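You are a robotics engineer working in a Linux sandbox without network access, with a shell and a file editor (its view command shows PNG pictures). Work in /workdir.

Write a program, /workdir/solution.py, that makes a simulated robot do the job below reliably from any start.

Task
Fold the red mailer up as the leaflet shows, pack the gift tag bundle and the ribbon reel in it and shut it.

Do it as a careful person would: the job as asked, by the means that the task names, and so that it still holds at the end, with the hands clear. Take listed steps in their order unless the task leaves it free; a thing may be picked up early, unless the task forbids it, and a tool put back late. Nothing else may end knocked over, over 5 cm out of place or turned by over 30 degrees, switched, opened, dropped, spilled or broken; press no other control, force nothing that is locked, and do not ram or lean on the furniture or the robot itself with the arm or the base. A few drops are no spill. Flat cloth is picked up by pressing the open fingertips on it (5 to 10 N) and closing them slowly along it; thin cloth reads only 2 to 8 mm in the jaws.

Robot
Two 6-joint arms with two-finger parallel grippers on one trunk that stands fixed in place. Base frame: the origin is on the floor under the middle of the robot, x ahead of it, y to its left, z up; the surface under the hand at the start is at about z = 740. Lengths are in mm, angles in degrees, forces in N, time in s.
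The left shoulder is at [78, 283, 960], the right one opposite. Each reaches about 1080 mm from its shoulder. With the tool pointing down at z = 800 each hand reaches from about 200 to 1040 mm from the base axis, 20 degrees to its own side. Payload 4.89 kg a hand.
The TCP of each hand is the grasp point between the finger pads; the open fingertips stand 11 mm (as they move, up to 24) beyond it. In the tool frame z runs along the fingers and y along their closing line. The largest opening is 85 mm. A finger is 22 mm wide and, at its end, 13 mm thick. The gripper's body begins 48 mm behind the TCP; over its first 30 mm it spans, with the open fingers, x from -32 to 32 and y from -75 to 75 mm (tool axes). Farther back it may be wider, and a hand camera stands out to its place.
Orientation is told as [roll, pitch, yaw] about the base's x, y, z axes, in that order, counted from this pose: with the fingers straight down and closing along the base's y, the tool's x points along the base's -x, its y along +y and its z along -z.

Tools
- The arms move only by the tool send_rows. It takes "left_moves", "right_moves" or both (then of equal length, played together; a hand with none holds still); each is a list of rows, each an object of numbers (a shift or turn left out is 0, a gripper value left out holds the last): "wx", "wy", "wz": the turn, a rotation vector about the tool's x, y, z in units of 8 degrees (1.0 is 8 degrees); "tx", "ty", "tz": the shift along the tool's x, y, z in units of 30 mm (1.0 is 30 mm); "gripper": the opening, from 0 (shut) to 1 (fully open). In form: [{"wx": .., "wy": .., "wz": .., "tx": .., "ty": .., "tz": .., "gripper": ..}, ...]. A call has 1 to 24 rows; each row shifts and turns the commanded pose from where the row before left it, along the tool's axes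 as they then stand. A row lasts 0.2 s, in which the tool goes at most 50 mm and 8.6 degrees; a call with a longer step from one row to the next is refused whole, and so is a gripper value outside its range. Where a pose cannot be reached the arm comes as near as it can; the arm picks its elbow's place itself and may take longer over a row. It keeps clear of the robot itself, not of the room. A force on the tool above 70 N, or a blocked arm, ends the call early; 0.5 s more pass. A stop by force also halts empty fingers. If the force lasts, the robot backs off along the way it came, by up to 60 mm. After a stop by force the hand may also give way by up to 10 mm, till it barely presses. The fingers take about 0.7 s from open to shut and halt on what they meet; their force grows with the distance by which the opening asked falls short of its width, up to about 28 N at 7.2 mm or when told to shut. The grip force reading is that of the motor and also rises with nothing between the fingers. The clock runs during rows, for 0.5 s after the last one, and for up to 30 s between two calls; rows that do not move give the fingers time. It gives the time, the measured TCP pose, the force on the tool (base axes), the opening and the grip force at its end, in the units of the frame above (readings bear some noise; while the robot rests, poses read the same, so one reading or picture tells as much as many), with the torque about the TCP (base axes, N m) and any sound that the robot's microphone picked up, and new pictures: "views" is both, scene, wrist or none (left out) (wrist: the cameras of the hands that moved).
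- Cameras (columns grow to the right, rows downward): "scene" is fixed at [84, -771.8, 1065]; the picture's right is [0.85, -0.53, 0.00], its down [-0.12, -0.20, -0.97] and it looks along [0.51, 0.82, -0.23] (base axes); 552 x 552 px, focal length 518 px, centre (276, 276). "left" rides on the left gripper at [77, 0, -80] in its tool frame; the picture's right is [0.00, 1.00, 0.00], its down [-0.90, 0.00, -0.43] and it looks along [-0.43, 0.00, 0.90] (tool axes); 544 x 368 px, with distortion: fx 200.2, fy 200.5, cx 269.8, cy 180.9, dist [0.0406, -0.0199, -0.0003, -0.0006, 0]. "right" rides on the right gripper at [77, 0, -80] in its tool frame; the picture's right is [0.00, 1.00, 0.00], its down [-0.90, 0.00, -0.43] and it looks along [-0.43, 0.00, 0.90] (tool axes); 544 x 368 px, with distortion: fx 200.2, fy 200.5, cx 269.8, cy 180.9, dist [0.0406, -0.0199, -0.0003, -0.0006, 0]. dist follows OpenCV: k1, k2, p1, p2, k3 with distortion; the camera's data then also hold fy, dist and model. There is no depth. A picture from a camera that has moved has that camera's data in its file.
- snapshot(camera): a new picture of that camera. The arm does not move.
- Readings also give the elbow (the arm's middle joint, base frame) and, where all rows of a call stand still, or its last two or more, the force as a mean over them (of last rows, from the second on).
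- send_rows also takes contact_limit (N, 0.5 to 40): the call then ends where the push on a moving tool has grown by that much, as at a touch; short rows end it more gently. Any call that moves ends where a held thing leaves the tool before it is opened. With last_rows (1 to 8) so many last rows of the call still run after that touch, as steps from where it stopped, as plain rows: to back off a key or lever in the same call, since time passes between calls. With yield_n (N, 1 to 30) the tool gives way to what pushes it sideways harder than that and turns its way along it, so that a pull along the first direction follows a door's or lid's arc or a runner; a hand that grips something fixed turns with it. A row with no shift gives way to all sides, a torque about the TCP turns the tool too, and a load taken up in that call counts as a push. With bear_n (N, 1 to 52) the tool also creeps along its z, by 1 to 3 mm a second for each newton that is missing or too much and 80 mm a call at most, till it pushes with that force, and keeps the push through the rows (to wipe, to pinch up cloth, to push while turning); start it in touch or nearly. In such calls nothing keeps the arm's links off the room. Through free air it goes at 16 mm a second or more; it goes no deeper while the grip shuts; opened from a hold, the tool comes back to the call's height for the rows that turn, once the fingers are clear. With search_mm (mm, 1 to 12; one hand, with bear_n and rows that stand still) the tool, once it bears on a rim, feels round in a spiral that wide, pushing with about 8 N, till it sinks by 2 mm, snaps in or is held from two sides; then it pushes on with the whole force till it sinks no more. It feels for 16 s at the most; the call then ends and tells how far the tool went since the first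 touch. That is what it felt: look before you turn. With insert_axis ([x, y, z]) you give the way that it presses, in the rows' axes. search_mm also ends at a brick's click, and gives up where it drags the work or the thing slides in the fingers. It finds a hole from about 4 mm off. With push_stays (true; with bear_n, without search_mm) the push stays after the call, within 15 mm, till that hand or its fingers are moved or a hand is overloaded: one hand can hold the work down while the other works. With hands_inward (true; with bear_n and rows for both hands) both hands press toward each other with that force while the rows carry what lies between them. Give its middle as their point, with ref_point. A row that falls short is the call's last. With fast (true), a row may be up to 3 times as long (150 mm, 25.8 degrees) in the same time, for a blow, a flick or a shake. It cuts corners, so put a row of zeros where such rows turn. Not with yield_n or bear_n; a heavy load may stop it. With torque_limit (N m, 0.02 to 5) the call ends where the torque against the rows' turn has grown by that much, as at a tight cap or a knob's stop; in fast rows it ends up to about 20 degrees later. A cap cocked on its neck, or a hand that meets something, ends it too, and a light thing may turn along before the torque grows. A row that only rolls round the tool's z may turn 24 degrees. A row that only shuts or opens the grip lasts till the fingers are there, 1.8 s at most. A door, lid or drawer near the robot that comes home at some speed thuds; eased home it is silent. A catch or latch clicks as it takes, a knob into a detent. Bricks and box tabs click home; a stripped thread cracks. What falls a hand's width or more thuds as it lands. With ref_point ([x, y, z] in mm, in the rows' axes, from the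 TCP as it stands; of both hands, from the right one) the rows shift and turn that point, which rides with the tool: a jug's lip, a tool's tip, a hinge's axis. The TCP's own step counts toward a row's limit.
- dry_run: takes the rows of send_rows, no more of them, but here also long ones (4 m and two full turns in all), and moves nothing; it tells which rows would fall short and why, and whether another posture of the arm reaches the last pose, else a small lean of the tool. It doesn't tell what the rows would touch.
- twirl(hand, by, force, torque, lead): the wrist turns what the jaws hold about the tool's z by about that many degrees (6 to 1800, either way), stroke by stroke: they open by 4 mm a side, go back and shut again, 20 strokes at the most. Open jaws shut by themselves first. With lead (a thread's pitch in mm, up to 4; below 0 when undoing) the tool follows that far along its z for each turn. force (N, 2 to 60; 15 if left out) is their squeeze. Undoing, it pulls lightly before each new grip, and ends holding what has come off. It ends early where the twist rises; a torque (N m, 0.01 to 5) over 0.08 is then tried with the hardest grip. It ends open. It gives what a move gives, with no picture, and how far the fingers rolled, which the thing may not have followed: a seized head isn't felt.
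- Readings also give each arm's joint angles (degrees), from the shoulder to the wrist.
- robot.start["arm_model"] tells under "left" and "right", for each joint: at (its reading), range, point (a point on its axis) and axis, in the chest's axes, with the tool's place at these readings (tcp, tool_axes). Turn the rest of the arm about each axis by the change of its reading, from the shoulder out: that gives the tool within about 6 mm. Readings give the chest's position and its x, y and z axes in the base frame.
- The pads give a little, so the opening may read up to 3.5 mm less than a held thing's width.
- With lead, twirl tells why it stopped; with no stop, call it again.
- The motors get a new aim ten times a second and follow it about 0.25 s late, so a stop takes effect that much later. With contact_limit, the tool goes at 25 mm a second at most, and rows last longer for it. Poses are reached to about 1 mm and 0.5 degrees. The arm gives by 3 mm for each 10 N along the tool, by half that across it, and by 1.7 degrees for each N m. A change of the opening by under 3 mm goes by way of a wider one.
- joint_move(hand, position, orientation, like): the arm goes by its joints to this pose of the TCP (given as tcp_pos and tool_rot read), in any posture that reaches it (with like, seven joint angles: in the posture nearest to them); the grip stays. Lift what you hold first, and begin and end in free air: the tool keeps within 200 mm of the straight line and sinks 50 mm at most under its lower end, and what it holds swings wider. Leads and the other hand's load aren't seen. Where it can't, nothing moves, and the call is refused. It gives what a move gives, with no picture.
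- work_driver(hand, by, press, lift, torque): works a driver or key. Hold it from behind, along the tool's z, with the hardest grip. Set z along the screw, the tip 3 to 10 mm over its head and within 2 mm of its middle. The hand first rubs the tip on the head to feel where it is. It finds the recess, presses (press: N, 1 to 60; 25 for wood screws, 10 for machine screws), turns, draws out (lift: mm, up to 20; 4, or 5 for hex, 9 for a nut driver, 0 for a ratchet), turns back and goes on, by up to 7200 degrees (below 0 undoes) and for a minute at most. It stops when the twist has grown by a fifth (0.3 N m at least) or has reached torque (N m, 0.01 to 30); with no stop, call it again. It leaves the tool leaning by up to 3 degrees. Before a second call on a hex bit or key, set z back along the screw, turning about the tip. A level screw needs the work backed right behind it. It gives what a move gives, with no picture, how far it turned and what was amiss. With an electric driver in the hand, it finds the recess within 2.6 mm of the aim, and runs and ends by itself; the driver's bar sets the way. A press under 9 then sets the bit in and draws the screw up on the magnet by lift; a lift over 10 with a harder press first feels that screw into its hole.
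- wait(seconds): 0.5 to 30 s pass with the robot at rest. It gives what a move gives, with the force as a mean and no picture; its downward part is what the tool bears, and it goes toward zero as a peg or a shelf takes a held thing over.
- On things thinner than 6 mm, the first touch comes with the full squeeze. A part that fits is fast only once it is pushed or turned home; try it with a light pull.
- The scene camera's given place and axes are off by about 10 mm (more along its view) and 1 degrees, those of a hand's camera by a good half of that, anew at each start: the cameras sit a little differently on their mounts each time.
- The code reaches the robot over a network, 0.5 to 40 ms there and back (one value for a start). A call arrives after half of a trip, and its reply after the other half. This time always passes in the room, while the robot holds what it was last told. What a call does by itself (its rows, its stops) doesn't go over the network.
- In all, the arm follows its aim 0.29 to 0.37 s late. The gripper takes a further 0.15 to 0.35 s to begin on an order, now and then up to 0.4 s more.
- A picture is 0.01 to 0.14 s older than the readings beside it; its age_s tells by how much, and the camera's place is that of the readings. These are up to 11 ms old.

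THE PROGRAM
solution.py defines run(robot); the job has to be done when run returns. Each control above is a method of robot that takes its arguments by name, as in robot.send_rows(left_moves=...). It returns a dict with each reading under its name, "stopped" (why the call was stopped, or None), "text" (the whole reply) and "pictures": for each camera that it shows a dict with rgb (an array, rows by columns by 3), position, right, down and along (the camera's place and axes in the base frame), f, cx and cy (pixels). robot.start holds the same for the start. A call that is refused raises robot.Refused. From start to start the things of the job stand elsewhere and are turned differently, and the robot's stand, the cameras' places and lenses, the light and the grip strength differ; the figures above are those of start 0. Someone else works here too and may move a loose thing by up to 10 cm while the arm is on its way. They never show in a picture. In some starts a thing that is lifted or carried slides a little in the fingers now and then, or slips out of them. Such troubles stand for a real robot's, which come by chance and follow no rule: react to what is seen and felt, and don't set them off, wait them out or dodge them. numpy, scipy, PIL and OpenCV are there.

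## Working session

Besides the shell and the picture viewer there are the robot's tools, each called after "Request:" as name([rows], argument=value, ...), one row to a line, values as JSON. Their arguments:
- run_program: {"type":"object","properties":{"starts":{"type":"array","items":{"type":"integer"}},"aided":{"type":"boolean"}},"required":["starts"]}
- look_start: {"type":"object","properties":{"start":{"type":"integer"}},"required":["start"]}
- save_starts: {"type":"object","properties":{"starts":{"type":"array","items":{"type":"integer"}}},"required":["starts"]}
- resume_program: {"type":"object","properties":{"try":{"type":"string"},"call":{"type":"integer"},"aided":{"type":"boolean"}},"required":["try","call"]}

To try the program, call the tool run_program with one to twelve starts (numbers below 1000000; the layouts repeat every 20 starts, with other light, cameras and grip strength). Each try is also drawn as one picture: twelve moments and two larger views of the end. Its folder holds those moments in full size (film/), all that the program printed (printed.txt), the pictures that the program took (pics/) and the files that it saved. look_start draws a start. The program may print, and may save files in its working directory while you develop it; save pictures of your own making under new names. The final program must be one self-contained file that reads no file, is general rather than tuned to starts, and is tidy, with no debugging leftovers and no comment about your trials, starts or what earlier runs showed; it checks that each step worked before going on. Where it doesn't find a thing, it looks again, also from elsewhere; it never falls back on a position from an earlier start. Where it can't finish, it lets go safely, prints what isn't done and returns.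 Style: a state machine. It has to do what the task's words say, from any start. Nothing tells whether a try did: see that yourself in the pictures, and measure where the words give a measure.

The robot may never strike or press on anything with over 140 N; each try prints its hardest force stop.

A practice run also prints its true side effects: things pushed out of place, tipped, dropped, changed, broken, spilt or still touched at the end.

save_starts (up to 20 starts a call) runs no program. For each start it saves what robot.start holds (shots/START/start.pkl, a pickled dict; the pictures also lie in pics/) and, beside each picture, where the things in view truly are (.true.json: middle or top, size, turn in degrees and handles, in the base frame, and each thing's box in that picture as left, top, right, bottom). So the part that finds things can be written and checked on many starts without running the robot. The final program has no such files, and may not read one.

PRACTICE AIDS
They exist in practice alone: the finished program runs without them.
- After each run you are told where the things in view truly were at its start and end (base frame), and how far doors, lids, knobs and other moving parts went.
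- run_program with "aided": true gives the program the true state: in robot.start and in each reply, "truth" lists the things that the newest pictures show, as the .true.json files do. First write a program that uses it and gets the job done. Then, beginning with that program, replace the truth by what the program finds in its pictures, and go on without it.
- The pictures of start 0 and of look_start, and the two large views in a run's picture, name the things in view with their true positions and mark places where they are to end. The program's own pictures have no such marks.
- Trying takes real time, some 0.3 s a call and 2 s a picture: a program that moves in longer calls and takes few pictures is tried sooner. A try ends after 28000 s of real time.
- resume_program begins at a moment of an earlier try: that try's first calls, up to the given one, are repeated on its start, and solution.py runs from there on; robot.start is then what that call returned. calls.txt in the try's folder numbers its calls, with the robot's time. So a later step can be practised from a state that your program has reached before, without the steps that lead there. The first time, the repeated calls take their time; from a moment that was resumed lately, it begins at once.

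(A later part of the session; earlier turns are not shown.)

```bash
cd /workdir; sed -n 331,800p src/d_job.py
```

```text
        self.carry(hand, name, [over(210 * SIDE[hand], -10), over(x, -10), over(x, y)], TABLE_Z + WALL + 22)
        self.locate(self.views())
        self.carry(hand, name, [over(x, y)], TABLE_Z + WALL + 18)
        self.set_down(hand, name, over(x, y))

    def pack(self, name):
        hand = nearer_hand(self.items[name])
        if self.in_box(name):
            self.stand_aside(OTHER[hand])
        else:
            self.put_in(hand, name)
        self.look_in_box(hand, name)
        for _ in range(2):
            if name == "reel" and np.abs(self.mailer.to_local(self.items[name].origin)[:2] - REEL_PLACE).max() > 6:
                self.push_reel(hand)
                self.look_in_box(hand, name)
        self.packed.add(name)


# ------------------------------------------------------------------------------------------------ folding
def pushing(frame, y, z):
    """The shut fingers upright, their flat facing the +Y of `frame` and its lower edge at (`y`, `z`)."""
    return hand_pose(frame, (0, y, z), offset=(-PAD_X, 0))


OVER_THE_TOP = (0, 35), (15, 32), (27, 26), (34, 23)  # the way on which `pushing` folds an upright wall far over


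class Folder(Packer):
    """Folds the mailer's creases. Card springs back, so each is folded well past its right angle and held there."""

    def __init__(self, robot):
        super().__init__(robot)
        self.locked = set()

    def crease(self, x, y, turned):
        """A frame at a point of the flat blank, turned so that the panel to be folded lies along its -Y."""
        return Mailer(*self.mailer.to_world((x, y, 0)), self.mailer["yaw"] + turned)

    def pry(self, hand, frame, length, bite):
        """Lifts the flat panel along the -Y of `frame` by pressing on its edge and swinging that up; tells if it came."""
        arms = self.arms

        def at(radius, angle, floor=0):
            return pushing(frame, -radius * cos(angle), radius * sin(angle) + floor)

        arms.go({hand: at(length + 5, 0, 22)}, hold=1)
        arms.feel(hand, vec(0, 0, -28), step=2)
        floor = frame.to_local(arms.tip(hand))[2] + 0.6
        if abs(floor) > 5:
            raise Trouble("the table was not felt beside the card")
        for depth in (2, 4, 6):
            arms.go({hand: at(length - depth, 0, floor)}, step=3, hold=2)
            push = -arms.force(hand) @ frame.axes[:, 1]
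            if push > 3:
                break
        else:
            raise Trouble("the card's edge was not felt")
        edge = -frame.to_local(arms.tip(hand))[1] - PAD_X + 0.1 * push
        arms.go({hand: at(edge + 4, 0, floor)}, hold=2)
        arms.sync(hand)
        path = [at(edge, 0, floor), *(at(edge - bite, angle, floor) for angle in (0, 0, 0, 3, 8, 14, 20, 27, 34, 40))]
        arms.go({hand: path}, hold=1)
        held = np.linalg.norm(arms.force(hand)) > 1.5
        arms.go({hand: [at(edge + 6, 28), at(edge + 6, 15)]})
        return held

    def raise_panel(self, hand, frame, length, angle, then):
        """Raises a panel that stands at `angle` by its edge, and goes on through the points `then`."""
        if angle < 9 and not any(self.pry(hand, frame, length, bite) for bite in (3, 4.5, 4)):
            raise Trouble("the card's edge keeps slipping off the fingers")
        path = [pushing(frame, -(length - 0.5) * cos(a), max(3, length * sin(a) - 16)) for a in np.linspace(8, 65, 10)]
        path = [pushing(frame, -length - 5, 3), *path, *(pushing(frame, y, z) for y, z in then)]
        self.arms.go({hand: path}, step=10)

    def pinch(self, hand, pose, back=50):
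        """Brings the open fingers astride a panel and shuts them on it."""
        self.approach(hand, pose, back)
        self.shut_on_card(hand)

    def shut_on_card(self, hand):
        self.arms.grip(hand, 0)
        if not 0.7 < self.arms.opening(hand) < 5:
            raise Trouble("the card is not between the fingers")

    def fold_front(self):
        m = self.mailer
        worker = "left" if sin(m["yaw"] - 90) > 0 else "right"
        holder = OTHER[worker]
        side = "right" if m.to_local(vec(60, -420 * SIDE[holder], TABLE_Z))[0] > 0 else "left"
        s, way = SIDE[side], heading(side, 45)
        self.travel({holder: self.at((35 * s, 42, 5), camera=way, lean=30, toward=way, offset=(PAD_X, 0)),
                     worker: pushing(self.crease(-20 * s, -WALL_Y, 0), -WALL - 5, 45)})
        self.arms.press(holder, 30)
        self.confirm()
        self.expect({"front": m["front"]})
        frame = self.crease(-20 * s, -WALL_Y, 0)
        self.raise_panel(worker, frame, WALL, m["front"], OVER_THE_TOP)
        self.expect({"front": 80})
        self.arms.wait(12)
        self.arms.go({worker: [pushing(frame, 15, 38), pushing(frame, -25, 45)]}, step=15)
        self.inspect()

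    def free_mailer(self):
        """Draws the mailer, with a steady pull, out from under the leaflet, which the other hand keeps in its place."""
        arms, m, foot = self.arms, self.mailer.but({"front": 86}), self.table.snag(self.mailer)
        keeper = "left" if 2 * foot["y"] > m["y"] else "right"
        puller, way = OTHER[keeper], -foot.axes[:, 1]
        s = 1 if m.to_local(vec(60, -420 * SIDE[puller], TABLE_Z))[0] > 0 else -1
        stop = hand_pose(foot, (0, -2, 11), lean=20, toward=heading(keeper, 0), offset=(-PAD_X, 0))
        self.travel({keeper: [raised(stop, 35), stop]})
        self.pinch(puller, min((clasp(m, "front", (10 * s, -WALL_Y - 10), -90 + 20 * s, camera, 35) for camera in (1, -1)),
                               key=lambda pose: abs(twist(pose) - 180)))
        goal = arms.tip(puller) @ way + distance(self.freed(), self.mailer)
        self.mailer = self.freed()
        self.expect({"front": 80})
        for _ in range(120):
            pull, left = -arms.force(puller) @ way, goal - arms.tip(puller) @ way
            if left < 1 or arms.opening(puller) > 25:
                break
            stride = np.clip(0.4 * (42 - pull), -2, 12)
            arms.go({puller: shifted(arms.aim[puller], stride * way)}, step=4, hold=2 if pull < 35 else 15)
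        arms.sync(puller)
        arms.go({puller: arms.pose(puller)._replace(opening=0)}, step=4)
        self.let_go(puller)
        views = self.overview()
        self.locate(views, self.doubted)
        self.map_table(views)

    def place(self):
        """Slides the mailer by its front wall to the work spot, where it faces the robot."""
        route = self.route()
        hand = "left" if self.mailer.to_world((0, -WALL_Y, 0))[1] > 0 else "right"
        camera = 1 if wrap(self.mailer["yaw"] - FACING) < 0 else -1
        path = [clasp(stage.but({"front": 86}), "front", (0, -WALL_Y - 24), -90, camera) for stage in route]
        self.stand_aside(OTHER[hand])
        self.pinch(hand, path[0]._replace(opening=40))
        self.arms.go({hand: path}, step=20, spin=5)
        self.mailer = route[-1]
        self.let_go(hand, 40)
        self.inspect()

    def raise_wing(self):
        """Raises the right wing a little, as a handle by which to lift the lid."""
        length = WING_EDGE_X - WING_X
        self.travel({"left": self.at((-10, 165, 5), camera=180, lean=15, toward=180, offset=(PAD_X, 0)),
                     "right": pushing(self.crease(WING_X, 168, 90), -length - 5, 45)})
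        self.arms.press("left", 30)
        self.confirm()
        angle = self.mailer["right wing"]
        self.expect({"right wing": 28})
        self.raise_panel("right", self.crease(WING_X, 168, 90), length, angle, ((-35, 18), (-45, 8), (-55, 8)))
        self.inspect()

    def behind_lid(self, x, radius, angle):
        """The right hand reaching in from the side, with the flat of its fingers on the outside of the lid."""
        point = (x, WALL_Y + radius * cos(angle), radius * sin(angle))
        return self.at(point, camera=180 + min(angle, 90), lean=57, toward=0, offset=(PAD_X, 0))

    def lift_lid(self):
        """Lifts the lid and the back wall by the wing, far enough for the fingers to get under them."""
        def by_wing(angle, radius=31, opening=0):
            mailer = self.mailer.but({"back": angle, "lid": 0, "right wing": 52})
            return clasp(mailer, "right wing", (WING_X + radius, 163), 22, -1, opening)

        self.travel({"right": by_wing(0, 75, 46)})
        self.confirm()
        self.arms.go({"right": by_wing(0, opening=46)}, step=15, hold=2)
        self.shut_on_card("right")
        self.expect({"back": 40, "right wing": 22})
        self.arms.go({"right": [by_wing(angle) for angle in (*range(0, 81, 5), 80, 80, *range(75, 39, -5))]})
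        self.arms.grip("right", 30)
        self.arms.go({"right": [by_wing(40, 75, 30), self.behind_lid(150, 105, 22)]})

    def fold_back(self):
        """Folds the back wall, with the lid on it, and then sets the front wall's crease harder."""
        self.travel({"left": self.at((-170, 0, 5), camera=180, lean=15, toward=180, opening=60, offset=(PAD_X, 0))})
        self.arms.press("left", 30)
        if self.mailer["back"] < 30:
            self.lift_lid()
        else:
            self.travel({"right": self.behind_lid(150, 105, 22)})
        self.expect({"back": 87, "lid": 2})
        path = [self.behind_lid(66, np.interp(angle, (60, 100), (105, 78)), angle) for angle in (*range(22, 140, 10), 146)]
        self.arms.go({"right": path}, step=12)
        self.arms.wait(25)
        path = [self.behind_lid(66, 78, angle) for angle in (125, 105, 85, 65)] + [self.behind_lid(160, 78, 65)]
        self.arms.go({"right": path}, step=20)
        self.expect({"front": 86})
        frame = self.crease(15, -WALL_Y, 0)
        self.travel({"right": pushing(frame, -35, 35)})
        self.arms.go({"right": [pushing(frame, y, z) for y, z in OVER_THE_TOP]}, step=10)
        self.arms.wait(20)
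        self.arms.go({"right": [pushing(frame, 15, 38), pushing(frame, -25, 45)]}, step=15)
        self.inspect()

    def hold_front(self, hand):
        """Takes the front wall near the hand's own end, which keeps both it and the mailer in place."""
        s = SIDE[hand]
        self.pinch(hand, clasp(self.mailer.but({"front": 86}), "front", (40 * s, -WALL_Y - 30), -90 + 28 * s, s, 35))

    def sweep(self, hand, behind, ahead):
        """Folds an upright panel inward. `behind` gives the hand's pose behind it for each angle."""
        start = shifted(behind(0), self.mailer.axes @ vec(0, ahead, 0))
        self.travel({hand: [shifted(start, self.mailer.axes @ vec(40 * SIDE[hand], 0, 10)), start]})
        self.arms.go({hand: [behind(angle) for angle in range(0, 161, 10)]}, step=10)
        self.arms.wait(6)
        path = [behind(angle) for angle in (140, 115, 90, 70)]
        self.arms.go({hand: [*path, backed(path[-1], 60)]}, step=20)

    def behind_ear(self, hand, end, angle):
        """The shut fingers behind an ear that is folded by `angle`. At the back they lean away from the lid."""
        def over(angles, values):
            return np.interp(angle, angles, values)

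        radius, gap = 30 if end == "front" else over((40, 100), (33, 28)), 13.5
        x = SIDE[hand] * (EAR_X + radius * cos(angle) + gap * sin(angle))
        y = WALL_Y - radius * sin(angle) + gap * cos(angle)
        if end == "front":
            return self.at((x, -y, 31), lean=15, toward=-90)
        way = heading(hand, -min(angle, 90))
        return self.at((x, y, over((20, 60), (12, 19))), camera=way, lean=over((40, 100), (42, 26)), toward=way)

    def fold_ears(self, hand):
        self.hold_front(OTHER[hand])
        for end, ahead in (("back", 22), ("front", -18)):
            if self.mailer[f"{hand} {end} ear"] < 65:
                self.expect({f"{hand} {end} ear": 88})
                self.sweep(hand, partial(self.behind_ear, hand, end), ahead)
        self.let_go(OTHER[hand])
        self.expect({"front": 85, "back": 83})
        self.inspect()

    def crease_inner(self, hand):
        """Folds the inner wall right over onto the outer one, after which it stands about upright."""
        s, hinge = SIDE[hand], (TOP_X + INNER_X) / 2
        length, angle = EDGE_X - hinge, self.mailer[f"{hand} inner"]
        self.travel({hand: pushing(self.crease(s * hinge, -30, 90 * s), -length - 5, 45)})
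        self.confirm()
        frame = self.crease(s * hinge, -30, 90 * s)
        self.expect({f"{hand} inner": 88})
        self.raise_panel(hand, frame, length, angle, (*OVER_THE_TOP[:3], (34, 19), *[(38, 7)] * 9))
        self.arms.go({hand: [pushing(frame, y, z) for y, z in ((15, 32), (-20, 45), (-30, 75))]}, step=20)

    def lift_outer(self, hand):
        """Lifts the outer wall by the inner one, far enough for a finger to get under it."""
        s = SIDE[hand]

        def by_inner(angle, opening=0):
            mailer = self.mailer.but({f"{hand} outer": angle, f"{hand} top": 5, f"{hand} inner": 90 - 0.45 * angle})
            return clasp(mailer, f"{hand} inner", (s * (INNER_X + 25), -12), heading(hand, 0), -s, opening)

        self.travel({hand: [backed(by_inner(0, 36), 50), by_inner(0, 36)]}, self.passage(hand))
        self.shut_on_card(hand)
        self.expect({f"{hand} outer": 28, f"{hand} inner": 80})
        self.arms.go({hand: [by_inner(angle) for angle in (*range(5, 61, 5), *range(50, 24, -5))]})
        self.let_go(hand, 30, 45)

    def passage(self, hand):
        """How high a hand has to go on its way to its side wall: not at all if it is beside that already."""
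        x, y, z = self.mailer.to_local(self.arms.tip(hand))
        return TABLE_Z if SIDE[hand] * x > SIDE_X and z < 100 else self.ceiling()

    def astride(self, hand, x, z, lean, opening):
        """The fingers across a side wall, with the tip of the outer pad at (`x`, `z`)."""
        s = SIDE[hand]
        return self.at((s * x, -4, z), lean=lean, toward=heading(hand, 0), opening=opening, offset=(0, -s * opening / 2))

    def turn_side_in(self, hand):
        """Raises the outer wall with the outer pad, then brings the inner wall down with the other finger."""
        self.travel({hand: [self.astride(hand, 175, z, 38, WIDEST) for z in (70, 10)]}, self.passage(hand))
        self.expect({f"{hand} {panel}": 90 for panel in ("outer", "top", "inner")})
        path = [self.astride(hand, SIDE_X + 48 * cos(a) + sin(a), 48 * sin(a) - cos(a), 38, WIDEST) for a in range(20, 91, 10)]
        self.arms.go({hand: path}, step=10)
        self.arms.go({hand: self.astride(hand, SIDE_X + 1, 48, 38, 50)}, step=5, hold=3)
        stages = (48, 20, 46), (48, 8, 42), (44, 0, 38), (36, 0, 32), (30, 0, 24), (27, 0, 17), (26, 0, 10)
        self.arms.go({hand: [self.astride(hand, SIDE_X + 1, *stage) for stage in stages]}, step=3, spin=5, hold=3)

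    def click_tab(self, hand):
        """Presses on the wall's top with the palm, between loose fingers; tells whether its tab clicked home."""
        arms = self.arms

        def along(y, z, lean):
            return self.at((EAR_X * SIDE[hand], y, z), lean=lean, toward=-90, opening=10)

        arms.sounds = ""
        arms.go({hand: [along(-4, 26, 0), along(32, 26, 45), along(32, 21, 45)]}, spin=5, hold=2)
        arms.grip(OTHER[hand], 35)
        arms.go({hand: arms.aim[hand]._replace(opening=5)}, hold=6)
        for _ in range(12):
            if "click" in arms.sounds or arms.force(hand)[2] > 48:
                break
            arms.go({hand: raised(arms.aim[hand], -5 if arms.force(hand)[2] < 18 else -2.5)}, step=2.5, hold=3)
        arms.go({hand: along(32, 20, 45)._replace(opening=5)}, step=5)
        arms.grip(hand, 26)
        arms.go({hand: backed(arms.aim[hand], 70), OTHER[hand]: backed(arms.aim[OTHER[hand]], 50)})
        return "click" in arms.sounds

    def roll_side(self, hand):
        """Rolls a side wall over its two ears and locks it."""
        stood = self.mailer[f"{hand} outer"] > 80
        self.hold_front(OTHER[hand])
        if self.mailer[f"{hand} outer"] < 18:
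            if self.mailer[f"{hand} top"] + self.mailer[f"{hand} inner"] < 70:
                self.crease_inner(hand)
            self.lift_outer(hand)
        self.turn_side_in(hand)
        clicked = self.click_tab(hand)
        self.expect({"back": 83})
        self.inspect()
        if self.mailer[f"{hand} outer"] > 80 and (clicked or stood):
            self.locked.add(hand)
            self.mailer = self.mailer.but({f"{hand} {panel}": 90 for panel in ("outer", "top", "inner")})

    def on_outside(self, panel, y, angles):
        """Where the middle of a panel's outside is at `y` of the flat blank, with its creases at `angles`."""
        R, t = self.mailer.but(angles).frames()[panel]
        return self.mailer.to_local(R @ vec(0, y, 0) + t)

    def behind_wing(self, hand, angle):
        """The shut fingers behind a wing that is folded by `angle`."""
        radius, gap = 32, 12.7
        shift = vec(SIDE[hand] * (WING_X + radius * cos(angle) + gap * sin(angle)), gap * cos(angle) - radius * sin(angle), 0)
        way = heading(hand, -min(angle, 90))
        return self.at(self.on_outside("lid", 170, {}) + shift, camera=way, lean=25, toward=way)

    def fold_wing(self, hand):
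        holder = OTHER[hand]
        s = SIDE[holder]
        self.stand_aside(hand)
        self.pinch(holder, clasp(self.mailer, "lid", (38 * s, FLAP_Y - 12), 90 - 35 * s, s, 50), 70)
        self.expect({f"{hand} wing": 92})
        self.sweep(hand, partial(self.behind_wing, hand), 15)
        self.let_go(holder, 40, 70)
        self.expect({"lid": self.mailer["lid"]})
        self.inspect()

    def hold_box(self):
        """Presses on the top of the left wall, clear of the lid's way."""
        if "left" not in self.arms.pressing:
            pose = self.at((-SIDE_X - 0.8, 0, 63), camera=180, lean=25, toward=180, opening=55, offset=(-6, 0))
            self.approach("left", pose, 30)
            self.arms.press("left", 22)
            if self.mailer.to_local(self.arms.tip("left"))[2] < 45:
                raise Trouble("the box is not under the fingers")

    def crease_flap(self):
        """Creases the flap only just to a right angle: the spring that is left in it keeps the lid shut."""
        def by_flap(share, opening=0):
            mailer = upright.but({"lid": upright["lid"] - 22 * share, "flap": 92 * share})
            return clasp(mailer, "flap", (0, FLAP_Y + 14), 90, -1, opening)

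        self.hold_box()
        upright = self.mailer
        self.travel({"right": [backed(by_flap(0, 50), 50), by_flap(0, 50)]})
        self.shut_on_card("right")
        self.expect({"lid": upright["lid"] - 8, "flap": 52})
        self.arms.go({"right": [by_flap(share) for share in np.linspace(0, 1, 13)]}, spin=5)
        self.arms.wait(4)
        self.arms.go({"right": [by_flap(share) for share in np.linspace(1, 0.55, 6)]}, spin=5)
        self.let_go("right", 30)

    def touching(self, panel, y, angles, edge):
        """The hand upright, with the front (1) or rear (-1) edge of its fingertips on the outside of a panel."""
        return self.at(self.on_outside(panel, y, {"back": 89, **angles}) + (12, 0, 0), opening=24, offset=(edge * PAD_X, 0))

    def lower_lid(self):
        self.hold_box()
        path = [self.touching("lid", FLAP_Y - 12, {"lid": angle}, 1) for angle in (-35, *range(-10, 71, 10))]
        self.travel({"right": path[0]})
        self.expect({"back": 89, "lid": 40, "flap": self.mailer["flap"]})
        self.arms.go({"right": path}, step=12, hold=10)
        self.arms.go({"right": [*path[:3:-1], raised(path[3], 30)]}, step=15)
        self.confirm(["lid"])

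    def tuck_flap(self):
        """Bends the flap in with the fingertips and leads it down behind the front wall."""
        self.hold_box()
        stages = (38, 52), (44, 64), (48, 78), (50, 92), (53, 104), (58, 108), (64, 108), (70, 106)
        path = [self.touching("flap", FLAP_Y + 28, {"lid": lid, "flap": flap}, -1) for lid, flap in stages]
        self.travel({"right": raised(path[0], 25)})
        self.expect({"lid": 71, "flap": 101})
        self.arms.go({"right": path}, step=3, hold=3)
        self.arms.go({"right": shifted(path[-1], self.mailer.axes @ vec(0, -25, 8))}, hold=3)
        self.press_lid()

    def press_lid(self):
        self.hold_box()
        above, on = (self.at((10, -25, z), opening=36) for z in (110, 62))
        self.travel({"right": above})
        self.expect({"lid": 90, "flap": 90})
        self.arms.go({"right": on}, step=6, hold=2)
        self.arms.feel("right", vec(0, 0, -7), limit=6)
        self.arms.wait(20)
        self.arms.go({"right": above}, step=6, hold=2)
        self.arms.wait(5)
        self.inspect()


# ------------------------------------------------------------------------------------------------ the state machine
MOST_TRIES = 5


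class Job(Folder):
    def next_state(self):
        """The first step, in the leaflet's order, that is still to do by what was last seen; None at the end."""
        m = self.mailer
        if not self.table:
            return "survey",
        for name, frame in self.items.items():
            if not frame:
                return "seek", name
            if len(self.locked) < 2 and self.in_the_way(name):
                return "clear_away", name
        if m["front"] < 62:
            return "fold_front",
        if m["back"] < 30 and self.table.snag(m):
            return "free_mailer",
        if m["flap"] < 30 and (distance(m, self.work_spot()) > 30 or abs(wrap(m["yaw"] - FACING)) > 10):
            return "place",
        if m["back"] < 65:
            return ("raise_wing" if m["back"] < 30 and m["right wing"] < 16 else "fold_back"),
        for hand in ("right", "left"):
            if min(m[f"{hand} back ear"], m[f"{hand} front ear"]) < 65:
                return "fold_ears", hand
        for hand in ("right", "left"):
            if hand not in self.locked:
                return "roll_side", hand
        for name in ITEMS:
            if name not in self.packed:
                return "pack", name
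        for hand in ("right", "left"):
            if m[f"{hand} wing"] < 75:
                return "fold_wing", hand
        if m["flap"] < 30:
            return "crease_flap",
        for state, least in (("lower_lid", 115), ("tuck_flap", 155), ("press_lid", 171)):
            if m["back"] + m["lid"] < least:
                return state,
        return None

    def step(self, name, *arguments):
        getattr(self, name)(*arguments)

    def recover(self):
        self.withdraw()
        if self.table:
            self.look_around()
            self.inspect()


def run(robot):
    job, tries = Job(robot), Counter()
    state = job.next_state()
    while state and tries[state] < MOST_TRIES:
        tries[state] += 1
        try:
            job.step(*state)
            state = job.next_state()
        except (Trouble, robot.Refused) as trouble:
            print(f"{' '.join(state)}: {trouble}")
            state = ("recover",) if state != ("recover",) else state
        tries[("recover",)] *= state == ("recover",)
    job.withdraw()
    print(f"Not done: {' '.join(job.next_state() or state)} and the steps after it." if state else "The mailer is packed and shut.")
```

```bash
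cd /workdir; cat src/b_vision.py
```

```text
# ------------------------------------------------------------------------------------------------ seeing
MAX_SLANT = 1.65  # squared tangent of the widest angle at which the lens model is trusted
MAT = vec(150, 175, 135)


def balanced(rgb):
    """The picture with its brightness and colour cast set so that the green mat has the colour MAT."""
    rgb = np.asarray(rgb, np.float32)
    green = 2 * rgb[..., 1] / (rgb[..., 0] + rgb[..., 2] + 1)
    mat = rgb[(green > 1.07) & (green < 1.25) & (rgb.min(-1) > 70)]
    return rgb * (MAT / np.median(mat, 0)).astype(np.float32) if len(mat) > 3000 else rgb


class View:
    """A hand camera's picture. `mount` (3 shifts in mm, 3 turns in degrees) corrects the camera's given pose."""

    def __init__(self, hand, picture, mount):
        self.hand, self.picture = hand, picture
        self.rgb = balanced(picture["rgb"])
        self.signs = signs(self.rgb[::2, ::2])
        self.remount(mount)

    def remount(self, mount):
        u, _, vt = np.linalg.svd(np.array([self.picture[key] for key in ("right", "down", "along")], float).T)
        self.position = vec(*self.picture["position"]) + u @ vt @ mount[:3]
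        self.axes = u @ vt @ cv2.Rodrigues(np.radians(mount[3:]))[0]

    def project(self, points):
        """Pixels of base-frame points, and whether each is in the picture."""
        c = self.picture
        local = (np.asarray(points, float) - self.position) @ self.axes
        depth = np.maximum(local[..., 2], 1)
        x, y = local[..., 0] / depth, local[..., 1] / depth
        slant = x * x + y * y
        k1, k2, p1, p2, k3 = c.get("dist", np.zeros(5))
        r2 = np.minimum(slant, 2.2)
        radial = 1 + r2 * (k1 + r2 * (k2 + r2 * k3))
        u = c["f"] * (x * radial + 2 * p1 * x * y + p2 * (r2 + 2 * x * x)) + c["cx"]
        v = c.get("fy", c["f"]) * (y * radial + p1 * (r2 + 2 * y * y) + 2 * p2 * x * y) + c["cy"]
        rows, columns = self.rgb.shape[:2]
        seen = (slant < MAX_SLANT) & (u > 1) & (u < columns - 2) & (v > 1) & (v < rows - 2)
        return np.stack([u, v], -1), seen

    def colours(self, pixels):
        return np.stack([map_coordinates(self.rgb[..., i], [pixels[..., 1], pixels[..., 0]], order=1, mode="nearest")
                         for i in range(3)], -1)

    def colours_at(self, points):
        pixels, seen = self.project(points)
        return self.colours(pixels), seen


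def redness(rgb):
    return (rgb[..., 0] - rgb[..., 1]) / (rgb[..., 0] + rgb[..., 1] + 20)


def hue(rgb, red, blue, least=40):
    """Where red and blue, as shares of green, lie within the given bounds and green is at least `least`."""
    r, g, b = np.moveaxis(rgb, -1, 0)
    return (g > least) & (r > red[0] * g) & (r < red[1] * g) & (b > blue[0] * g) & (b < blue[1] * g)


def is_red(rgb):
    return (redness(rgb) > 0.26) & (rgb[..., 2] < 1.1 * rgb[..., 1] + 8)


def is_mat(rgb):
    return hue(rgb, (0.78, 0.92), (0.68, 0.86), 85)


def is_white(rgb):
    r, g, b = np.moveaxis(rgb, -1, 0)
    return hue(rgb, (0.8, 1.1), (0.75, 1.1), 130) & (r + b > 1.74 * g) & (b < 1.15 * r)


def is_kraft(rgb):
    return hue(rgb, (1.08, 1.5), (0.42, 0.72), 60)


def is_band(rgb):
    return hue(rgb, (0.3, 0.76), (0.45, 0.82))


def verdicts(rgb, test):
    """1 where the colour passes the test, -1 where it does not, and 0 where it is dark grey, as the fingers are."""
    return np.where(test(rgb), 1, -1 * ((rgb.max(-1) > 90) | is_red(rgb))).astype(np.float32)


def signs(rgb):
    return np.where(is_red(rgb), 1, np.where(is_mat(rgb), -1, -0.5 * is_white(rgb)))


class Ground:
    """A level grid, on which pictures from several places are laid together."""

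    def __init__(self, middle, reach, cell, z):
        self.corner, self.cell = vec(*middle) - reach, cell
        xs, ys = (np.arange(low, high, cell) for low, high in zip(self.corner, vec(*middle) + reach))
        self.points = np.stack([*np.meshgrid(xs, ys, indexing="ij"), np.full((len(xs), len(ys)), z)], -1)

    def votes(self, views, test):
        """Each view's verdicts on the cells that it sees steeply enough to be free of glare."""
        votes = []
        for view in views:
            rgb, seen = view.colours_at(self.points)
            ray = view.position - self.points
            votes.append(verdicts(rgb, test) * (seen & (ray[..., 2] > 0.6 * np.linalg.norm(ray, axis=-1))))
        return np.array(votes)

    def evidence(self, views, test):
        votes = self.votes(views, test)
        return votes.sum(0) / np.maximum(np.abs(votes).sum(0), 1)

    def mask(self, outlines):
        mask = np.zeros(self.points.shape[:2], np.uint8)
        for outline in outlines:
            cells = (outline[:, :2] - self.corner)[:, ::-1] / self.cell
            cv2.fillPoly(mask, [np.round(cells * 8).astype(np.int32)], 1, shift=3)
        return mask

    def depth(self, mask):
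        """How far each cell lies inside the mask, in mm."""
        return np.minimum(cv2.distanceTransform(mask.astype(np.uint8), cv2.DIST_L2, 5), 1e3) * self.cell


def find_shape(views, ground, parts, yaws, rim):
    """Where a flat shape best covers its colours. `parts`: colour test -> outlines; `rim`: their borders' width.

    Returns a score, which is 1 for a perfect match, and the shape's frame."""
    reach = max(np.linalg.norm(outline[:, :2], axis=1).max() for part in parts.values() for outline in part) + rim
    stencil = Ground((0, 0), (np.ceil(reach / ground.cell) + 1e-3) * ground.cell, ground.cell, 0)
    stencil.corner = np.round(stencil.corner / ground.cell) * ground.cell
    layers = {test: cv2.GaussianBlur(ground.evidence(views, test), (0, 0), 0.7) for test in parts}
    best = (-1, None)
    for yaw in yaws:
        score = 0
        for test, outlines in parts.items():
            shape = stencil.mask([outline @ turn("z", yaw).T for outline in outlines]) > 0
            inner, outer = shape & (stencil.depth(shape) <= rim), ~shape & (stencil.depth(~shape) <= rim)
            kernel = (shape / shape.sum() + inner / inner.sum() - 2 * outer / outer.sum()) / 4 / len(parts)
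            score += cv2.filter2D(layers[test], -1, kernel.astype(np.float32), borderType=cv2.BORDER_CONSTANT)
        cell = np.unravel_index(score.argmax(), score.shape)
        if score[cell] > best[0]:
            best = (score[cell], Mailer(*ground.points[cell][:2], TABLE_Z, yaw))
    return best


def polygon(*corners):
    return np.array([(x, y, 0.0) for x, y in corners])


# hold: where along its length (Y) it is taken; lean: how far the hand then leans toward the robot;
# least: the lowest score of its parts that counts as a find.
Item = namedtuple("Item", "title width length height hold lean least parts")
ITEMS = {
    "reel": Item("ribbon reel", 52, 52, 18, 0, 12, 0.6,
                 {is_white: [polygon(*((26 * cos(a), 26 * sin(a)) for a in range(0, 360, 15)))]}),
    "bundle": Item("gift tag bundle", 44, 80, 16, -18, 0, 0.4,
                   {is_band: [polygon((-22, -26), (22, -26), (22, 10), (-22, 10))],
                    is_kraft: [polygon((-22, -40), (22, -40), (22, -26), (-22, -26)),
                               polygon((-22, 10), (22, 10), (22, 30), (12, 40), (-12, 40), (-22, 30))]}),
}
WHOLE_TABLE = (620, 0), vec(440, 640)


def find_blank(views):
    """The flat blank's rough pose, or None."""
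    parts = {is_red: list(Mailer(0, 0, 0, 0).outlines().values())}
    score, blank = find_shape(views, Ground(*WHOLE_TABLE, 4, TABLE_Z), parts, range(-180, 180, 4), 16)
    return blank if score > 0.5 else None


def find_item(views, name, area=WHOLE_TABLE, cell=3.0):
    """The frame of an item that lies flat, with its Y along the item and away from the robot, or None."""
    item = ITEMS[name]
    yaws = [FACING] if item.width == item.length else np.arange(-180, 180, 3 * cell)
    score, frame = find_shape(views, Ground(*area, cell, TABLE_Z + item.height), item.parts, yaws, 9)
    return frame.but({"yaw": FACING + wrap(2 * (frame["yaw"] - FACING)) / 2}) if score > item.least else None


def footprint(name, frame):
    x, y = ITEMS[name].width / 2, ITEMS[name].length / 2
    return frame.to_world(polygon((-x, -y), (x, -y), (x, y), (-x, y)))


def front_line(ground, mask):
    """The two ends of the longest straight piece of the mask's border toward the robot, or None."""
    columns = np.flatnonzero(mask.sum(0) > 3)
    if len(columns) < 25:
        return None
    x, y, _ = ground.points[mask.argmax(0)[columns], columns].T
    offsets = x - np.linspace(-0.4, 0.4, 81)[:, None] * y
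    fellows = (np.abs(offsets[:, :, None] - offsets[:, None]) < ground.cell).reshape(-1, len(x))
    on_line = np.flatnonzero(fellows[fellows.sum(1).argmax()])
    on_line = max(np.split(on_line, np.flatnonzero(np.diff(y[on_line]) > 90) + 1), key=len)
    ends = y[on_line][[0, -1]]
    return polygon(*zip(np.polyval(np.polyfit(y[on_line], x[on_line], 1), ends) - ground.cell / 2, ends))


class Table:
    """The green mat: how much room each place on it has, its front edge, and the foot of the leaflet."""

    def __init__(self, views, things):
        self.ground = ground = Ground(*WHOLE_TABLE, 4, TABLE_Z)
        x, y, _ = np.moveaxis(ground.points, -1, 0)
        mat = ground.depth((ground.votes(views, is_mat) > 0).any(0)) > 6
        middle = np.flatnonzero(mat.any(0) & (np.abs(y[0]) < 350))
        if not len(middle):
            raise Trouble("the mat was not found")
        self.edge = float(np.percentile(x[mat.argmax(0)[middle], 0], 25)) - 6
        loose = (ground.depth(ground.mask(things) == 0) < 25) & (x > self.edge)
        self.room = ground.depth(mat | loose)
        white = (ground.evidence(views, is_white) > 0) & ~mat
        self.foot = front_line(ground, white & (x > self.edge + 200) & (x < self.edge + 600) & (np.abs(y) < 440))
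        self.back = self.edge + 500 if self.foot is None else self.foot[:, 0].min()

    def snag(self, mailer):
        """A frame on the leaflet's foot where that stands on the mailer or touches it, or None."""
        if self.foot is None:
            return None
        line = np.linspace(*self.foot, 100)
        gaps = self.ground.depth(self.ground.mask(mailer.outlines().values()) == 0)
        near = gaps[tuple(np.round((line[:, :2] - self.ground.corner) / self.ground.cell).astype(int).T)] < 7
        x, y, _ = self.foot[0] - self.foot[1]
        return Mailer(*line[near].mean(0)[:2], TABLE_Z, np.degrees(np.arctan2(y, x))) if near.any() else None


def edge_table():
    """Points along the panels' outlines in the flat blank: panel name, point and outward normal of each."""
    names, points, normals = [], [], []
    for name, (_, _, _, outline) in PANELS.items():
        corners = np.array([(x, y, CARD / 2) for x, y in outline])
        sense = np.sign(cv2.contourArea(corners[:, :2].astype(np.float32), oriented=True))
        for a, b in zip(corners, np.roll(corners, -1, 0)):
            length = np.linalg.norm(b - a)
            count = int(length / 4)
            for along in (np.arange(count) + 0.5) / max(count, 1):
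                point = a + (b - a) * along
                if not (abs(point[0]) > EDGE_X - 1 and abs(point[1]) < 12):
                    names.append(name)
                    points.append(point)
                    normals.append(sense * np.cross(b - a, (0, 0, 1)) / length)
    return np.array(names), np.array(points), np.array(normals)


EDGE_PANELS, EDGE_POINTS, EDGE_NORMALS = edge_table()
EDGES_OF = {name: np.flatnonzero(EDGE_PANELS == name) for name in PANELS}


def edges(mailer):
    """The outline points in the base frame, with their outward normals and their panels' normals."""
    points, outward, faces = np.empty((3, *EDGE_POINTS.shape))
    for name, (R, t) in mailer.frames().items():
        own = EDGES_OF[name]
        points[own], outward[own], faces[own] = EDGE_POINTS[own] @ R.T + t, EDGE_NORMALS[own] @ R.T, R[:, 2]
    return points, outward, faces


DENSE_OUTLINES = {name: np.concatenate([np.linspace(a, b, int(np.linalg.norm(b - a) / 40) + 1, endpoint=False)
                                        for a, b in zip(outline, np.roll(outline, -1, 0))])
                  for name, outline in Mailer(0, 0, 0, 0).outlines().items()}
OUTLINE_ENDS = np.cumsum([len(outline) for outline in DENSE_OUTLINES.values()])[:-1]


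def silhouettes(views, mailer, shrink=1):
    """The mailer's mask in each view, `shrink` times smaller than the picture."""
    points = np.concatenate([DENSE_OUTLINES[name] @ R.T + t for name, (R, t) in mailer.frames().items()])
    for view in views:
        mask = np.zeros(view.rgb[::shrink, ::shrink].shape[:2], np.uint8)
        pixels = np.round(np.clip(view.project(points)[0], -2000, 2000) * 8 / shrink).astype(np.int32)
        for outline in np.split(pixels, OUTLINE_ENDS):
            cv2.fillPoly(mask, [outline], 1, shift=3)
        yield mask


def covered(views, mailer):
    """For each pixel that the mailer would cover: 1 if it is red, -1 if it is mat, and less for other colours."""
    return np.concatenate([view.signs[mask > 0] for view, mask in zip(views, silhouettes(views, mailer, 2))])


def red_share(views, mailer):
    inside = covered(views, mailer)
    return ((inside == 1).sum() + 1) / ((np.abs(inside) == 1).sum() + 1)


def search_mailer(views, mailer, creases=()):
    """Looks for a pose, and angles of `creases`, that explain the red in the pictures clearly better than `mailer`."""
    area = np.abs(covered(views, mailer)).sum()

    def best_of(first, others, margin=0.0):
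        candidates = [first, *others]
        scores = [covered(views, candidate).sum() for candidate in candidates]
        return candidates[np.argmax(scores)] if max(scores) > scores[0] + margin * area else first

    def refolded(best):
        for name in list(creases) * 2:
            best = best_of(best, [best.but({name: angle}) for angle in range(0, 97, 6)], 0.007)
        return best

    shifts = range(-100, 101, 50)
    moved = best_of(mailer, [mailer.but({"x": mailer["x"] + x, "y": mailer["y"] + y}) for x in shifts for y in shifts])
    for size in (24, 24, 24, 12, 12, 12, 6, 6, 6, 3, 3):
        for key, step in (("x", size), ("y", size), ("yaw", size / 2)):
            moved = best_of(moved, [moved.but({key: moved[key] + way * step}) for way in (-1, 1)])
    return best_of(refolded(mailer), [refolded(moved)], 0.06)


Match = namedtuple("Match", "index lift pixel normal")


def match_edges(view, mailer, reach):
    """Pairs points of the mailer's silhouette with the red border seen within `reach` pixels of each."""
    points, outward, faces = edges(mailer)
    lift = np.sign(((view.position - points) * faces).sum(1))[:, None] * CARD / 2
    points = points + lift * faces
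    pixel, seen = view.project(points)
    tangent = view.project(points + np.cross(faces, outward))[0] - pixel
    normal = tangent[:, ::-1] * (1, -1) / (np.linalg.norm(tangent, axis=1)[:, None] + 1e-9)
    normal *= np.sign(((view.project(points + outward)[0] - pixel) * normal).sum(1))[:, None]
    mask, = silhouettes([view], mailer)

    def covered(offset):
        return map_coordinates(mask, (pixel + offset * normal).T[::-1], order=0, mode="nearest") > 0

    index = np.flatnonzero(seen & covered(-3) & ~covered(2) & ~covered(4))
    steps = np.arange(-reach - 3, reach + 3.1, 0.5)
    rgb = view.colours(pixel[index, None] + steps[:, None] * normal[index, None])
    red, each = rgb[..., 0] - rgb[..., 1], np.arange(len(index))
    drop = (red[:, 4:-8] - red[:, 8:-4]) * (is_red(rgb[:, :-12]) & (redness(rgb[:, 12:]) < 0.1))
    at = (drop * (1 - 0.4 * np.abs(steps[6:-6]) / reach)).argmax(1) + 6
    inside, outside = red[each, at - 6], red[each, at + 6]
    share = sum(red[each, at + k] - outside for k in range(-5, 6)) / np.maximum(inside - outside, 1)
    found = pixel[index] + (steps[at] + (share - 5.5) / 2)[:, None] * normal[index]
    good = (drop[each, at - 6] > 15) & (rgb[each, at + 6, 1] > 1.25 * rgb[each, at - 6, 1] + 8)
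    return Match(index[good], lift[index[good]], found[good], normal[index[good]])


def fit_mailer(views, mailer, spread, mounts=None, reaches=(14, 10, 7, 5, 4, 3, 3)):
    """Fits the values named in `spread` (name -> how far it may be off) to the pictures, and `mounts` if given.

    Returns the fitted mailer and the number of edge points that agree with it."""
    keys, hands = list(spread), list(mounts or ())
    start = np.concatenate([[mailer[key] for key in keys], *(mounts[hand] for hand in hands)])
    prior = 1 / np.concatenate([list(spread.values()), [6, 6, 6, 0.7, 0.7, 0.7] * len(hands)])

    def apply(values):
        for hand, mount in zip(hands, values[len(keys):].reshape(-1, 6)):
            mounts[hand] = mount.copy()
        for view in views if hands else ():
            view.remount(mounts[view.hand])
        return mailer.but(dict(zip(keys, values)))

    def errors(values):
        points, _, faces = edges(apply(values))
        return np.concatenate([((view.project(points[m.index] + m.lift * faces[m.index])[0] - m.pixel) * m.normal).sum(1)
                               for view, m in zip(views, matches)])

    values = start.copy()
    for reach in reaches:
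        matches = [match_edges(view, apply(values), reach) for view in views]
        error = errors(values)
        slope = np.stack([(errors(values + 0.01 * unit) - error) / 0.01 for unit in np.eye(len(values))], 1)
        step = np.zeros(len(values))
        for _ in range(8):
            weight = 1 / (1 + ((error + slope @ step) / (reach / 4)) ** 2)
            step = -np.linalg.solve(slope.T @ (slope * weight[:, None]) + np.diag(prior ** 2),
                                    slope.T @ (error * weight) + prior ** 2 * (values - start))
        values = values + step
    agreeing = int((np.abs(errors(values)) < 1.2).sum())
    return apply(values), agreeing
```

```bash
cd /workdir; cat my/dev.py; cat S; cat L; ls runs | tail -40; ./S 047 170
```

```text
# ================================================================= dev harness
import base64, pickle, sys, zlib, builtins, traceback, time as _time
_LINES = []


def note(*a): _LINES.append(' '.join(map(str, a)))


def print(*a): note('!!', *a); builtins.print(str(a[0])[:150])

np.set_printoptions(precision=1, suppress=True, linewidth=220)


def _ab(n):
    return ''.join(w[0] for w in n.split()).upper() if ' ' in n else n


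_NAMES = {'front wall': 'front', 'back wall': 'back', 'lid': 'lid', 'tuck flap': 'flap'}
for _h in HANDS:
    _NAMES.update({f'{_h} front ear': f'{_h} front ear', f'{_h} back ear': f'{_h} back ear', f'{_h} outer wall': f'{_h} outer',
                   f'{_h} wall top': f'{_h} top', f'{_h} inner wall': f'{_h} inner', f'{_h} lid wing': f'{_h} wing'})


class Proxy:
    def __init__(s, robot, n=0):
        s.r, s.start, s.Refused, s.n = robot, robot.start, robot.Refused, n
        s.T, s.ang, s.shown, s.m, s.job, s.fresh = {}, {}, {}, None, None, set()
        s.take(robot.start)

    def take(s, rd):
        s.fresh = set()
        for t in rd.get('truth') or []:
            n = t['name'].replace('red mailer ', '')
            s.T[n] = t
            s.fresh.add(n)
            if n in _NAMES: s.ang[_NAMES[n]] = t['now']
        if 'red mailer' in s.T:
            t = s.T['red mailer']
            x, y, yaw = *t['centre'][:2], t['yaw']
            A, B = [(0, 0)], [t['centre'][:2]]
            for n, p in (('front wall', (0, -WALL_Y)), ('back wall', (0, WALL_Y)), ('left outer wall', (-SIDE_X, 0)), ('right outer wall', (SIDE_X, 0))):
                if n in s.fresh: A.append(p); B.append(s.T[n]['pivot'][:2])
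            R = turn('z', yaw)[:2, :2]
            x, y = (np.array(B) - np.array(A) @ R.T).mean(0)
            f = Mailer(x, y, TABLE_Z, yaw)
            for part, key, y0, z0 in (('lid', 'back', WALL_Y, .8), ('left back ear', 'back', WALL_Y, .8), ('right back ear', 'back', WALL_Y, .8), ('left front ear', 'front', -WALL_Y, .8), ('right front ear', 'front', -WALL_Y, .8)):
                if part in s.fresh and key + ' wall' not in s.fresh:
                    ax = vec(*s.T[part]['axis']) @ f.axes
                    q = f.to_local(s.T[part]['pivot'])
                    if part == 'lid': s.ang[key] = np.degrees(np.arctan2(q[2] - z0, q[1] - y0))
                    else:
                        ax = ax * (1 if 'left' in part else -1)
                        s.ang[key] = np.degrees(np.arctan2(ax[2] * np.sign(y0), ax[1]))
                    s.fresh.add(key + ' wall')
            s.m = f.but(s.ang)

    def news(s):
        o = ''
        for k, v in s.ang.items():
            if abs(v - s.shown.get(k, 0)) > 1.5: o += f' {_ab(k)}={v:.0f}'; s.shown[k] = v
        for n, k in (('red mailer', 'M'), ('gift tag bundle', 'BUN'), ('ribbon reel', 'REEL'), ('mailer leaflet', 'LEAF')):
            if n in s.T:
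                t = s.T[n]; v = np.array([*t['centre'], t['yaw'], t['tilt']])
                if np.abs(v - s.shown.get(k, 0)).max() > 1.1: o += f" {k}{v.astype(int).tolist()}"; s.shown[k] = v
        return o

    def __getattr__(s, name):
        def call(**k):
            rd = getattr(s.r, name)(**k)
            if name == 'dry_run': return rd
            s.n += 1; s.take(rd)
            f = sys._getframe(1); who = []
            while f and len(who) < 9:
                if f.f_code.co_name not in ('move', 'go', 'call', '<listcomp>', '<dictcomp>', 'run', 'picture', 'step', 'step_', '<module>', '<lambda>', '<genexpr>'): who.append(f.f_code.co_name)
                if f.f_code.co_name in ('run', 'step_'): break
                f = f.f_back
            m = s.m or (s.job and s.job.mailer) or bench(0, 0)
            o = f"#{s.n} {rd.get('time', 0):.0f}s {'<'.join(who[:2])}"
            for h in HANDS:
                if name == 'wait' or f'{h}_moves' in k:
                    ax = Rotation.from_euler('xyz', rd[f'{h}_tool_rot'], degrees=True).as_matrix() @ DOWN
                    tip = m.to_local(tip_of(Pose(vec(*rd[f'{h}_tcp_pos']), ax, rd[f'{h}_opening'])))
                    F = vec(*rd.get(f'{h}_mean force', rd[f'{h}_force'])) @ m.axes
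                    o += f" {h[0].upper()}({tip[0]:.0f},{tip[1]:.0f},{tip[2]:.1f})o{rd[f'{h}_opening']:.0f}"
                    if np.linalg.norm(F) > 1.3: o += f" F({F[0]:.1f},{F[1]:.1f},{F[2]:.1f})"
            if rd.get('stopped'): o += ' STOP' + ('' if 'changed by as much' in rd['stopped'] else ':' + rd['stopped'][:110])
            for l in rd['text'].split('\n'):
                if any(w in l for w in ('sound', 'short', 'heard', 'click')) and 'stopped' not in l: o += ' [' + l[:140] + ']'
            news = s.news()
            if name != 'snapshot' or news: note(o + news)
            return rd
        return call


def diff(job):
    m, t = job.mailer, job.arms.robot.m
    if t is None: return f"est {m.origin} {m['yaw']:.1f} " + ' '.join(f'{_ab(k)}={m[k]:.0f}' for k in list(PANELS)[1:] if abs(m[k]) > 3)
    d = t.to_local(m.origin)
    return f"err({d[0]:.1f},{d[1]:.1f},{wrap(m['yaw'] - t['yaw']):.1f}) " + ' '.join(
        f'{_ab(k)}:{m[k]:.0f}/{t[k]:.0f}' for k in list(PANELS)[1:] if abs(m[k] - t[k]) > 4)


_locate, _step, _run, _init, _find_item = Job.locate, Job.step, run, Job.__init__, find_item
LOG, STATES, P = [], [], []


def locate(self, views, creases=()):
    p, before, r = self.arms.robot, self.mailer, None
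    try:
        r = _locate(self, views, creases)
        return r
    finally:
        note(f'   locate #{p.n} moved {r and round(r, 1)} share {red_share(views, self.mailer):.2f}', diff(self))
        LOG.append(dict(n=p.n, before=before.state, after=self.mailer.state, truth=p.m and p.m.state, mounts=dict(self.mounts), creases=list(creases),
                        views=[(v.hand, dict(v.picture)) for v in views]))


def find_item(views, name, *a):
    f, t = _find_item(views, name, *a), P[0].T.get(ITEMS[name].title)
    note(f'   find {name}', f and f.origin[:2], f and round(f['yaw']), 'err', f and t and (f.origin - t['centre'])[:2], f and t and name == 'bundle' and round(wrap(2 * (f['yaw'] - t['yaw'] + 90)) / 2))
    return f


def pack_job(job):
    t = job.table
    return dict(mounts=job.mounts, mailer=job.mailer and job.mailer.state, items={k: v and v.state for k, v in job.items.items()},
                table=t and (t.edge, t.back, np.minimum(t.room, 250).astype(np.uint8), t.foot),
                rest={k: v for k, v in job.__dict__.items() if k not in ('arms', 'mounts', 'mailer', 'items', 'table')})


def init(self, p):
    _init(self, p); p.job = self
    if SAVED:
        sv = pickle.loads(zlib.decompress(base64.b64decode(SAVED))); d = sv['job']; M = lambda s: s and Mailer(0, 0, 0, 0).but(s)
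        self.__dict__.update(d['rest'], mounts=d['mounts'], mailer=M(d['mailer']), items={k: M(v) for k, v in d['items'].items()})
        if d['table']:
            t = self.table = Table.__new__(Table); t.edge, t.back, t.room, t.foot = (*d["table"], None)[:4]; t.room = t.room.astype(float); t.ground = Ground(*WHOLE_TABLE, 4, TABLE_Z)
        self.arms.aim = {h: Pose(*v) for h, v in sv['aim'].items()}; self.arms.pressing = sv['pressing']
        p.n = sv['n']; p.ang = {**sv['ang'], **p.ang}; p.T = {**sv['T'], **p.T}; p.take(p.start); p.news()


class Halt(Exception): pass


def step_(job, *state):
    p = job.arms.robot
    STATES.append((' '.join(state), p.n, zlib.compress(pickle.dumps(dict(n=p.n, job=pack_job(job), aim={h: tuple(v) for h, v in job.arms.aim.items()},
                                                               pressing=set(job.arms.pressing), ang=dict(p.ang), T=dict(p.T))))))
    note(f'== {" ".join(state)} at call {p.n}')
    if state[0] == STOP: raise Halt
    _step(job, *state)
    if state[0] in ('survey', 'free_mailer'): note("   table", job.table.edge, job.table.foot is not None and job.table.foot[:, :2].round().tolist(), diff(job), job.mounts)


Job.locate, Job.step, Job.__init__ = locate, step_, init


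def run(robot):
    p = Proxy(robot); P[:] = [p]
    for x in (_LINES, LOG, STATES): x.clear()
    try:
        HOOK(p) if 'HOOK' in globals() else None
        _run(p)
    except Halt:
        pass
    except Exception:
        print(traceback.format_exc()[-150:]); note(traceback.format_exc())
    pickle.dump(STATES, open('states.pkl', 'wb'))
    pickle.dump(LOG, open('log.pkl', 'wb'))
    if p.m: note('TRUE', ' '.join(f'{_ab(k)}={v:.0f}' for k, v in p.ang.items() if abs(v) > 1))
    open('log.txt', 'w').write('\n'.join(_LINES) + '\n')
#!/bin/bash
# S RUN: one short summary for each start
for d in runs/${1}*; do echo "--- $d"; grep -E '^(==|!!|TRUE)' $d/log.txt | sed -E 's/^== (.*) at call /\1@/; s/ (l|r)(eft|ight)@/_\1@/' | tr '\n' ' ' | cut -c1-${2:-900}; echo; done
#!/bin/bash
# L RUN_startN [first call] [last call]: print part of the log
d=$(ls -d runs/${1}* | tail -1); awk -v a=${2:-0} -v b=${3:-99999} '{if (match($0,/^#[0-9]+/)) n=substr($0,2,RLENGTH-1)+0} n>=a && n<=b' $d/log.txt | cut -c1-200
024_start17
025_start17
026_start17
027_start17
028_start17
029_start17
030_start17
031_start17
032_start17
033_start17
034_start17
035_start17
036_start17
037_start17
038_start17
039_start17
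040_start17
041_start40
041_start48
042_start60
042_start65
042_start70
042_start71
042_start72
042_start73
042_start74
042_start75
042_start76
042_start77
042_start78
042_start79
043_start71
044_start60
045_start60
045_start65
046_start60
047_start60
047_start65
047_start71
047_start78
--- runs/047_start60
survey@0 clear_away bundle@12 fold_front@25 free_mailer@42 place@81 raise_wing@95 fold_back@111 fold_ears_r@135 fold_ears_l@154 roll_side_r@173 roll_side_l@218 pack reel@

--- runs/047_start65
survey@0 clear_away bundle@12 fold_front@25 free_mailer@49 clear_away reel@71 place@85 raise_wing@97 fold_back@112 fold_ears_r@136 fold_ears_l@155 roll_side_r@174 roll_si

--- runs/047_start71
survey@0 clear_away bundle@12 fold_front@25 place@48 raise_wing@60 fold_back@76 fold_ears_r@100 fold_ears_l@119 roll_side_r@138 roll_side_l@185 pack reel@225 pack bundle@

--- runs/047_start78
survey@0 seek bundle@12 fold_front@24 place@41 raise_wing@54 fold_back@70 fold_ears_r@94 fold_ears_l@113 roll_side_r@132 roll_side_l@177 !! roll_side left: the mailer doe
```

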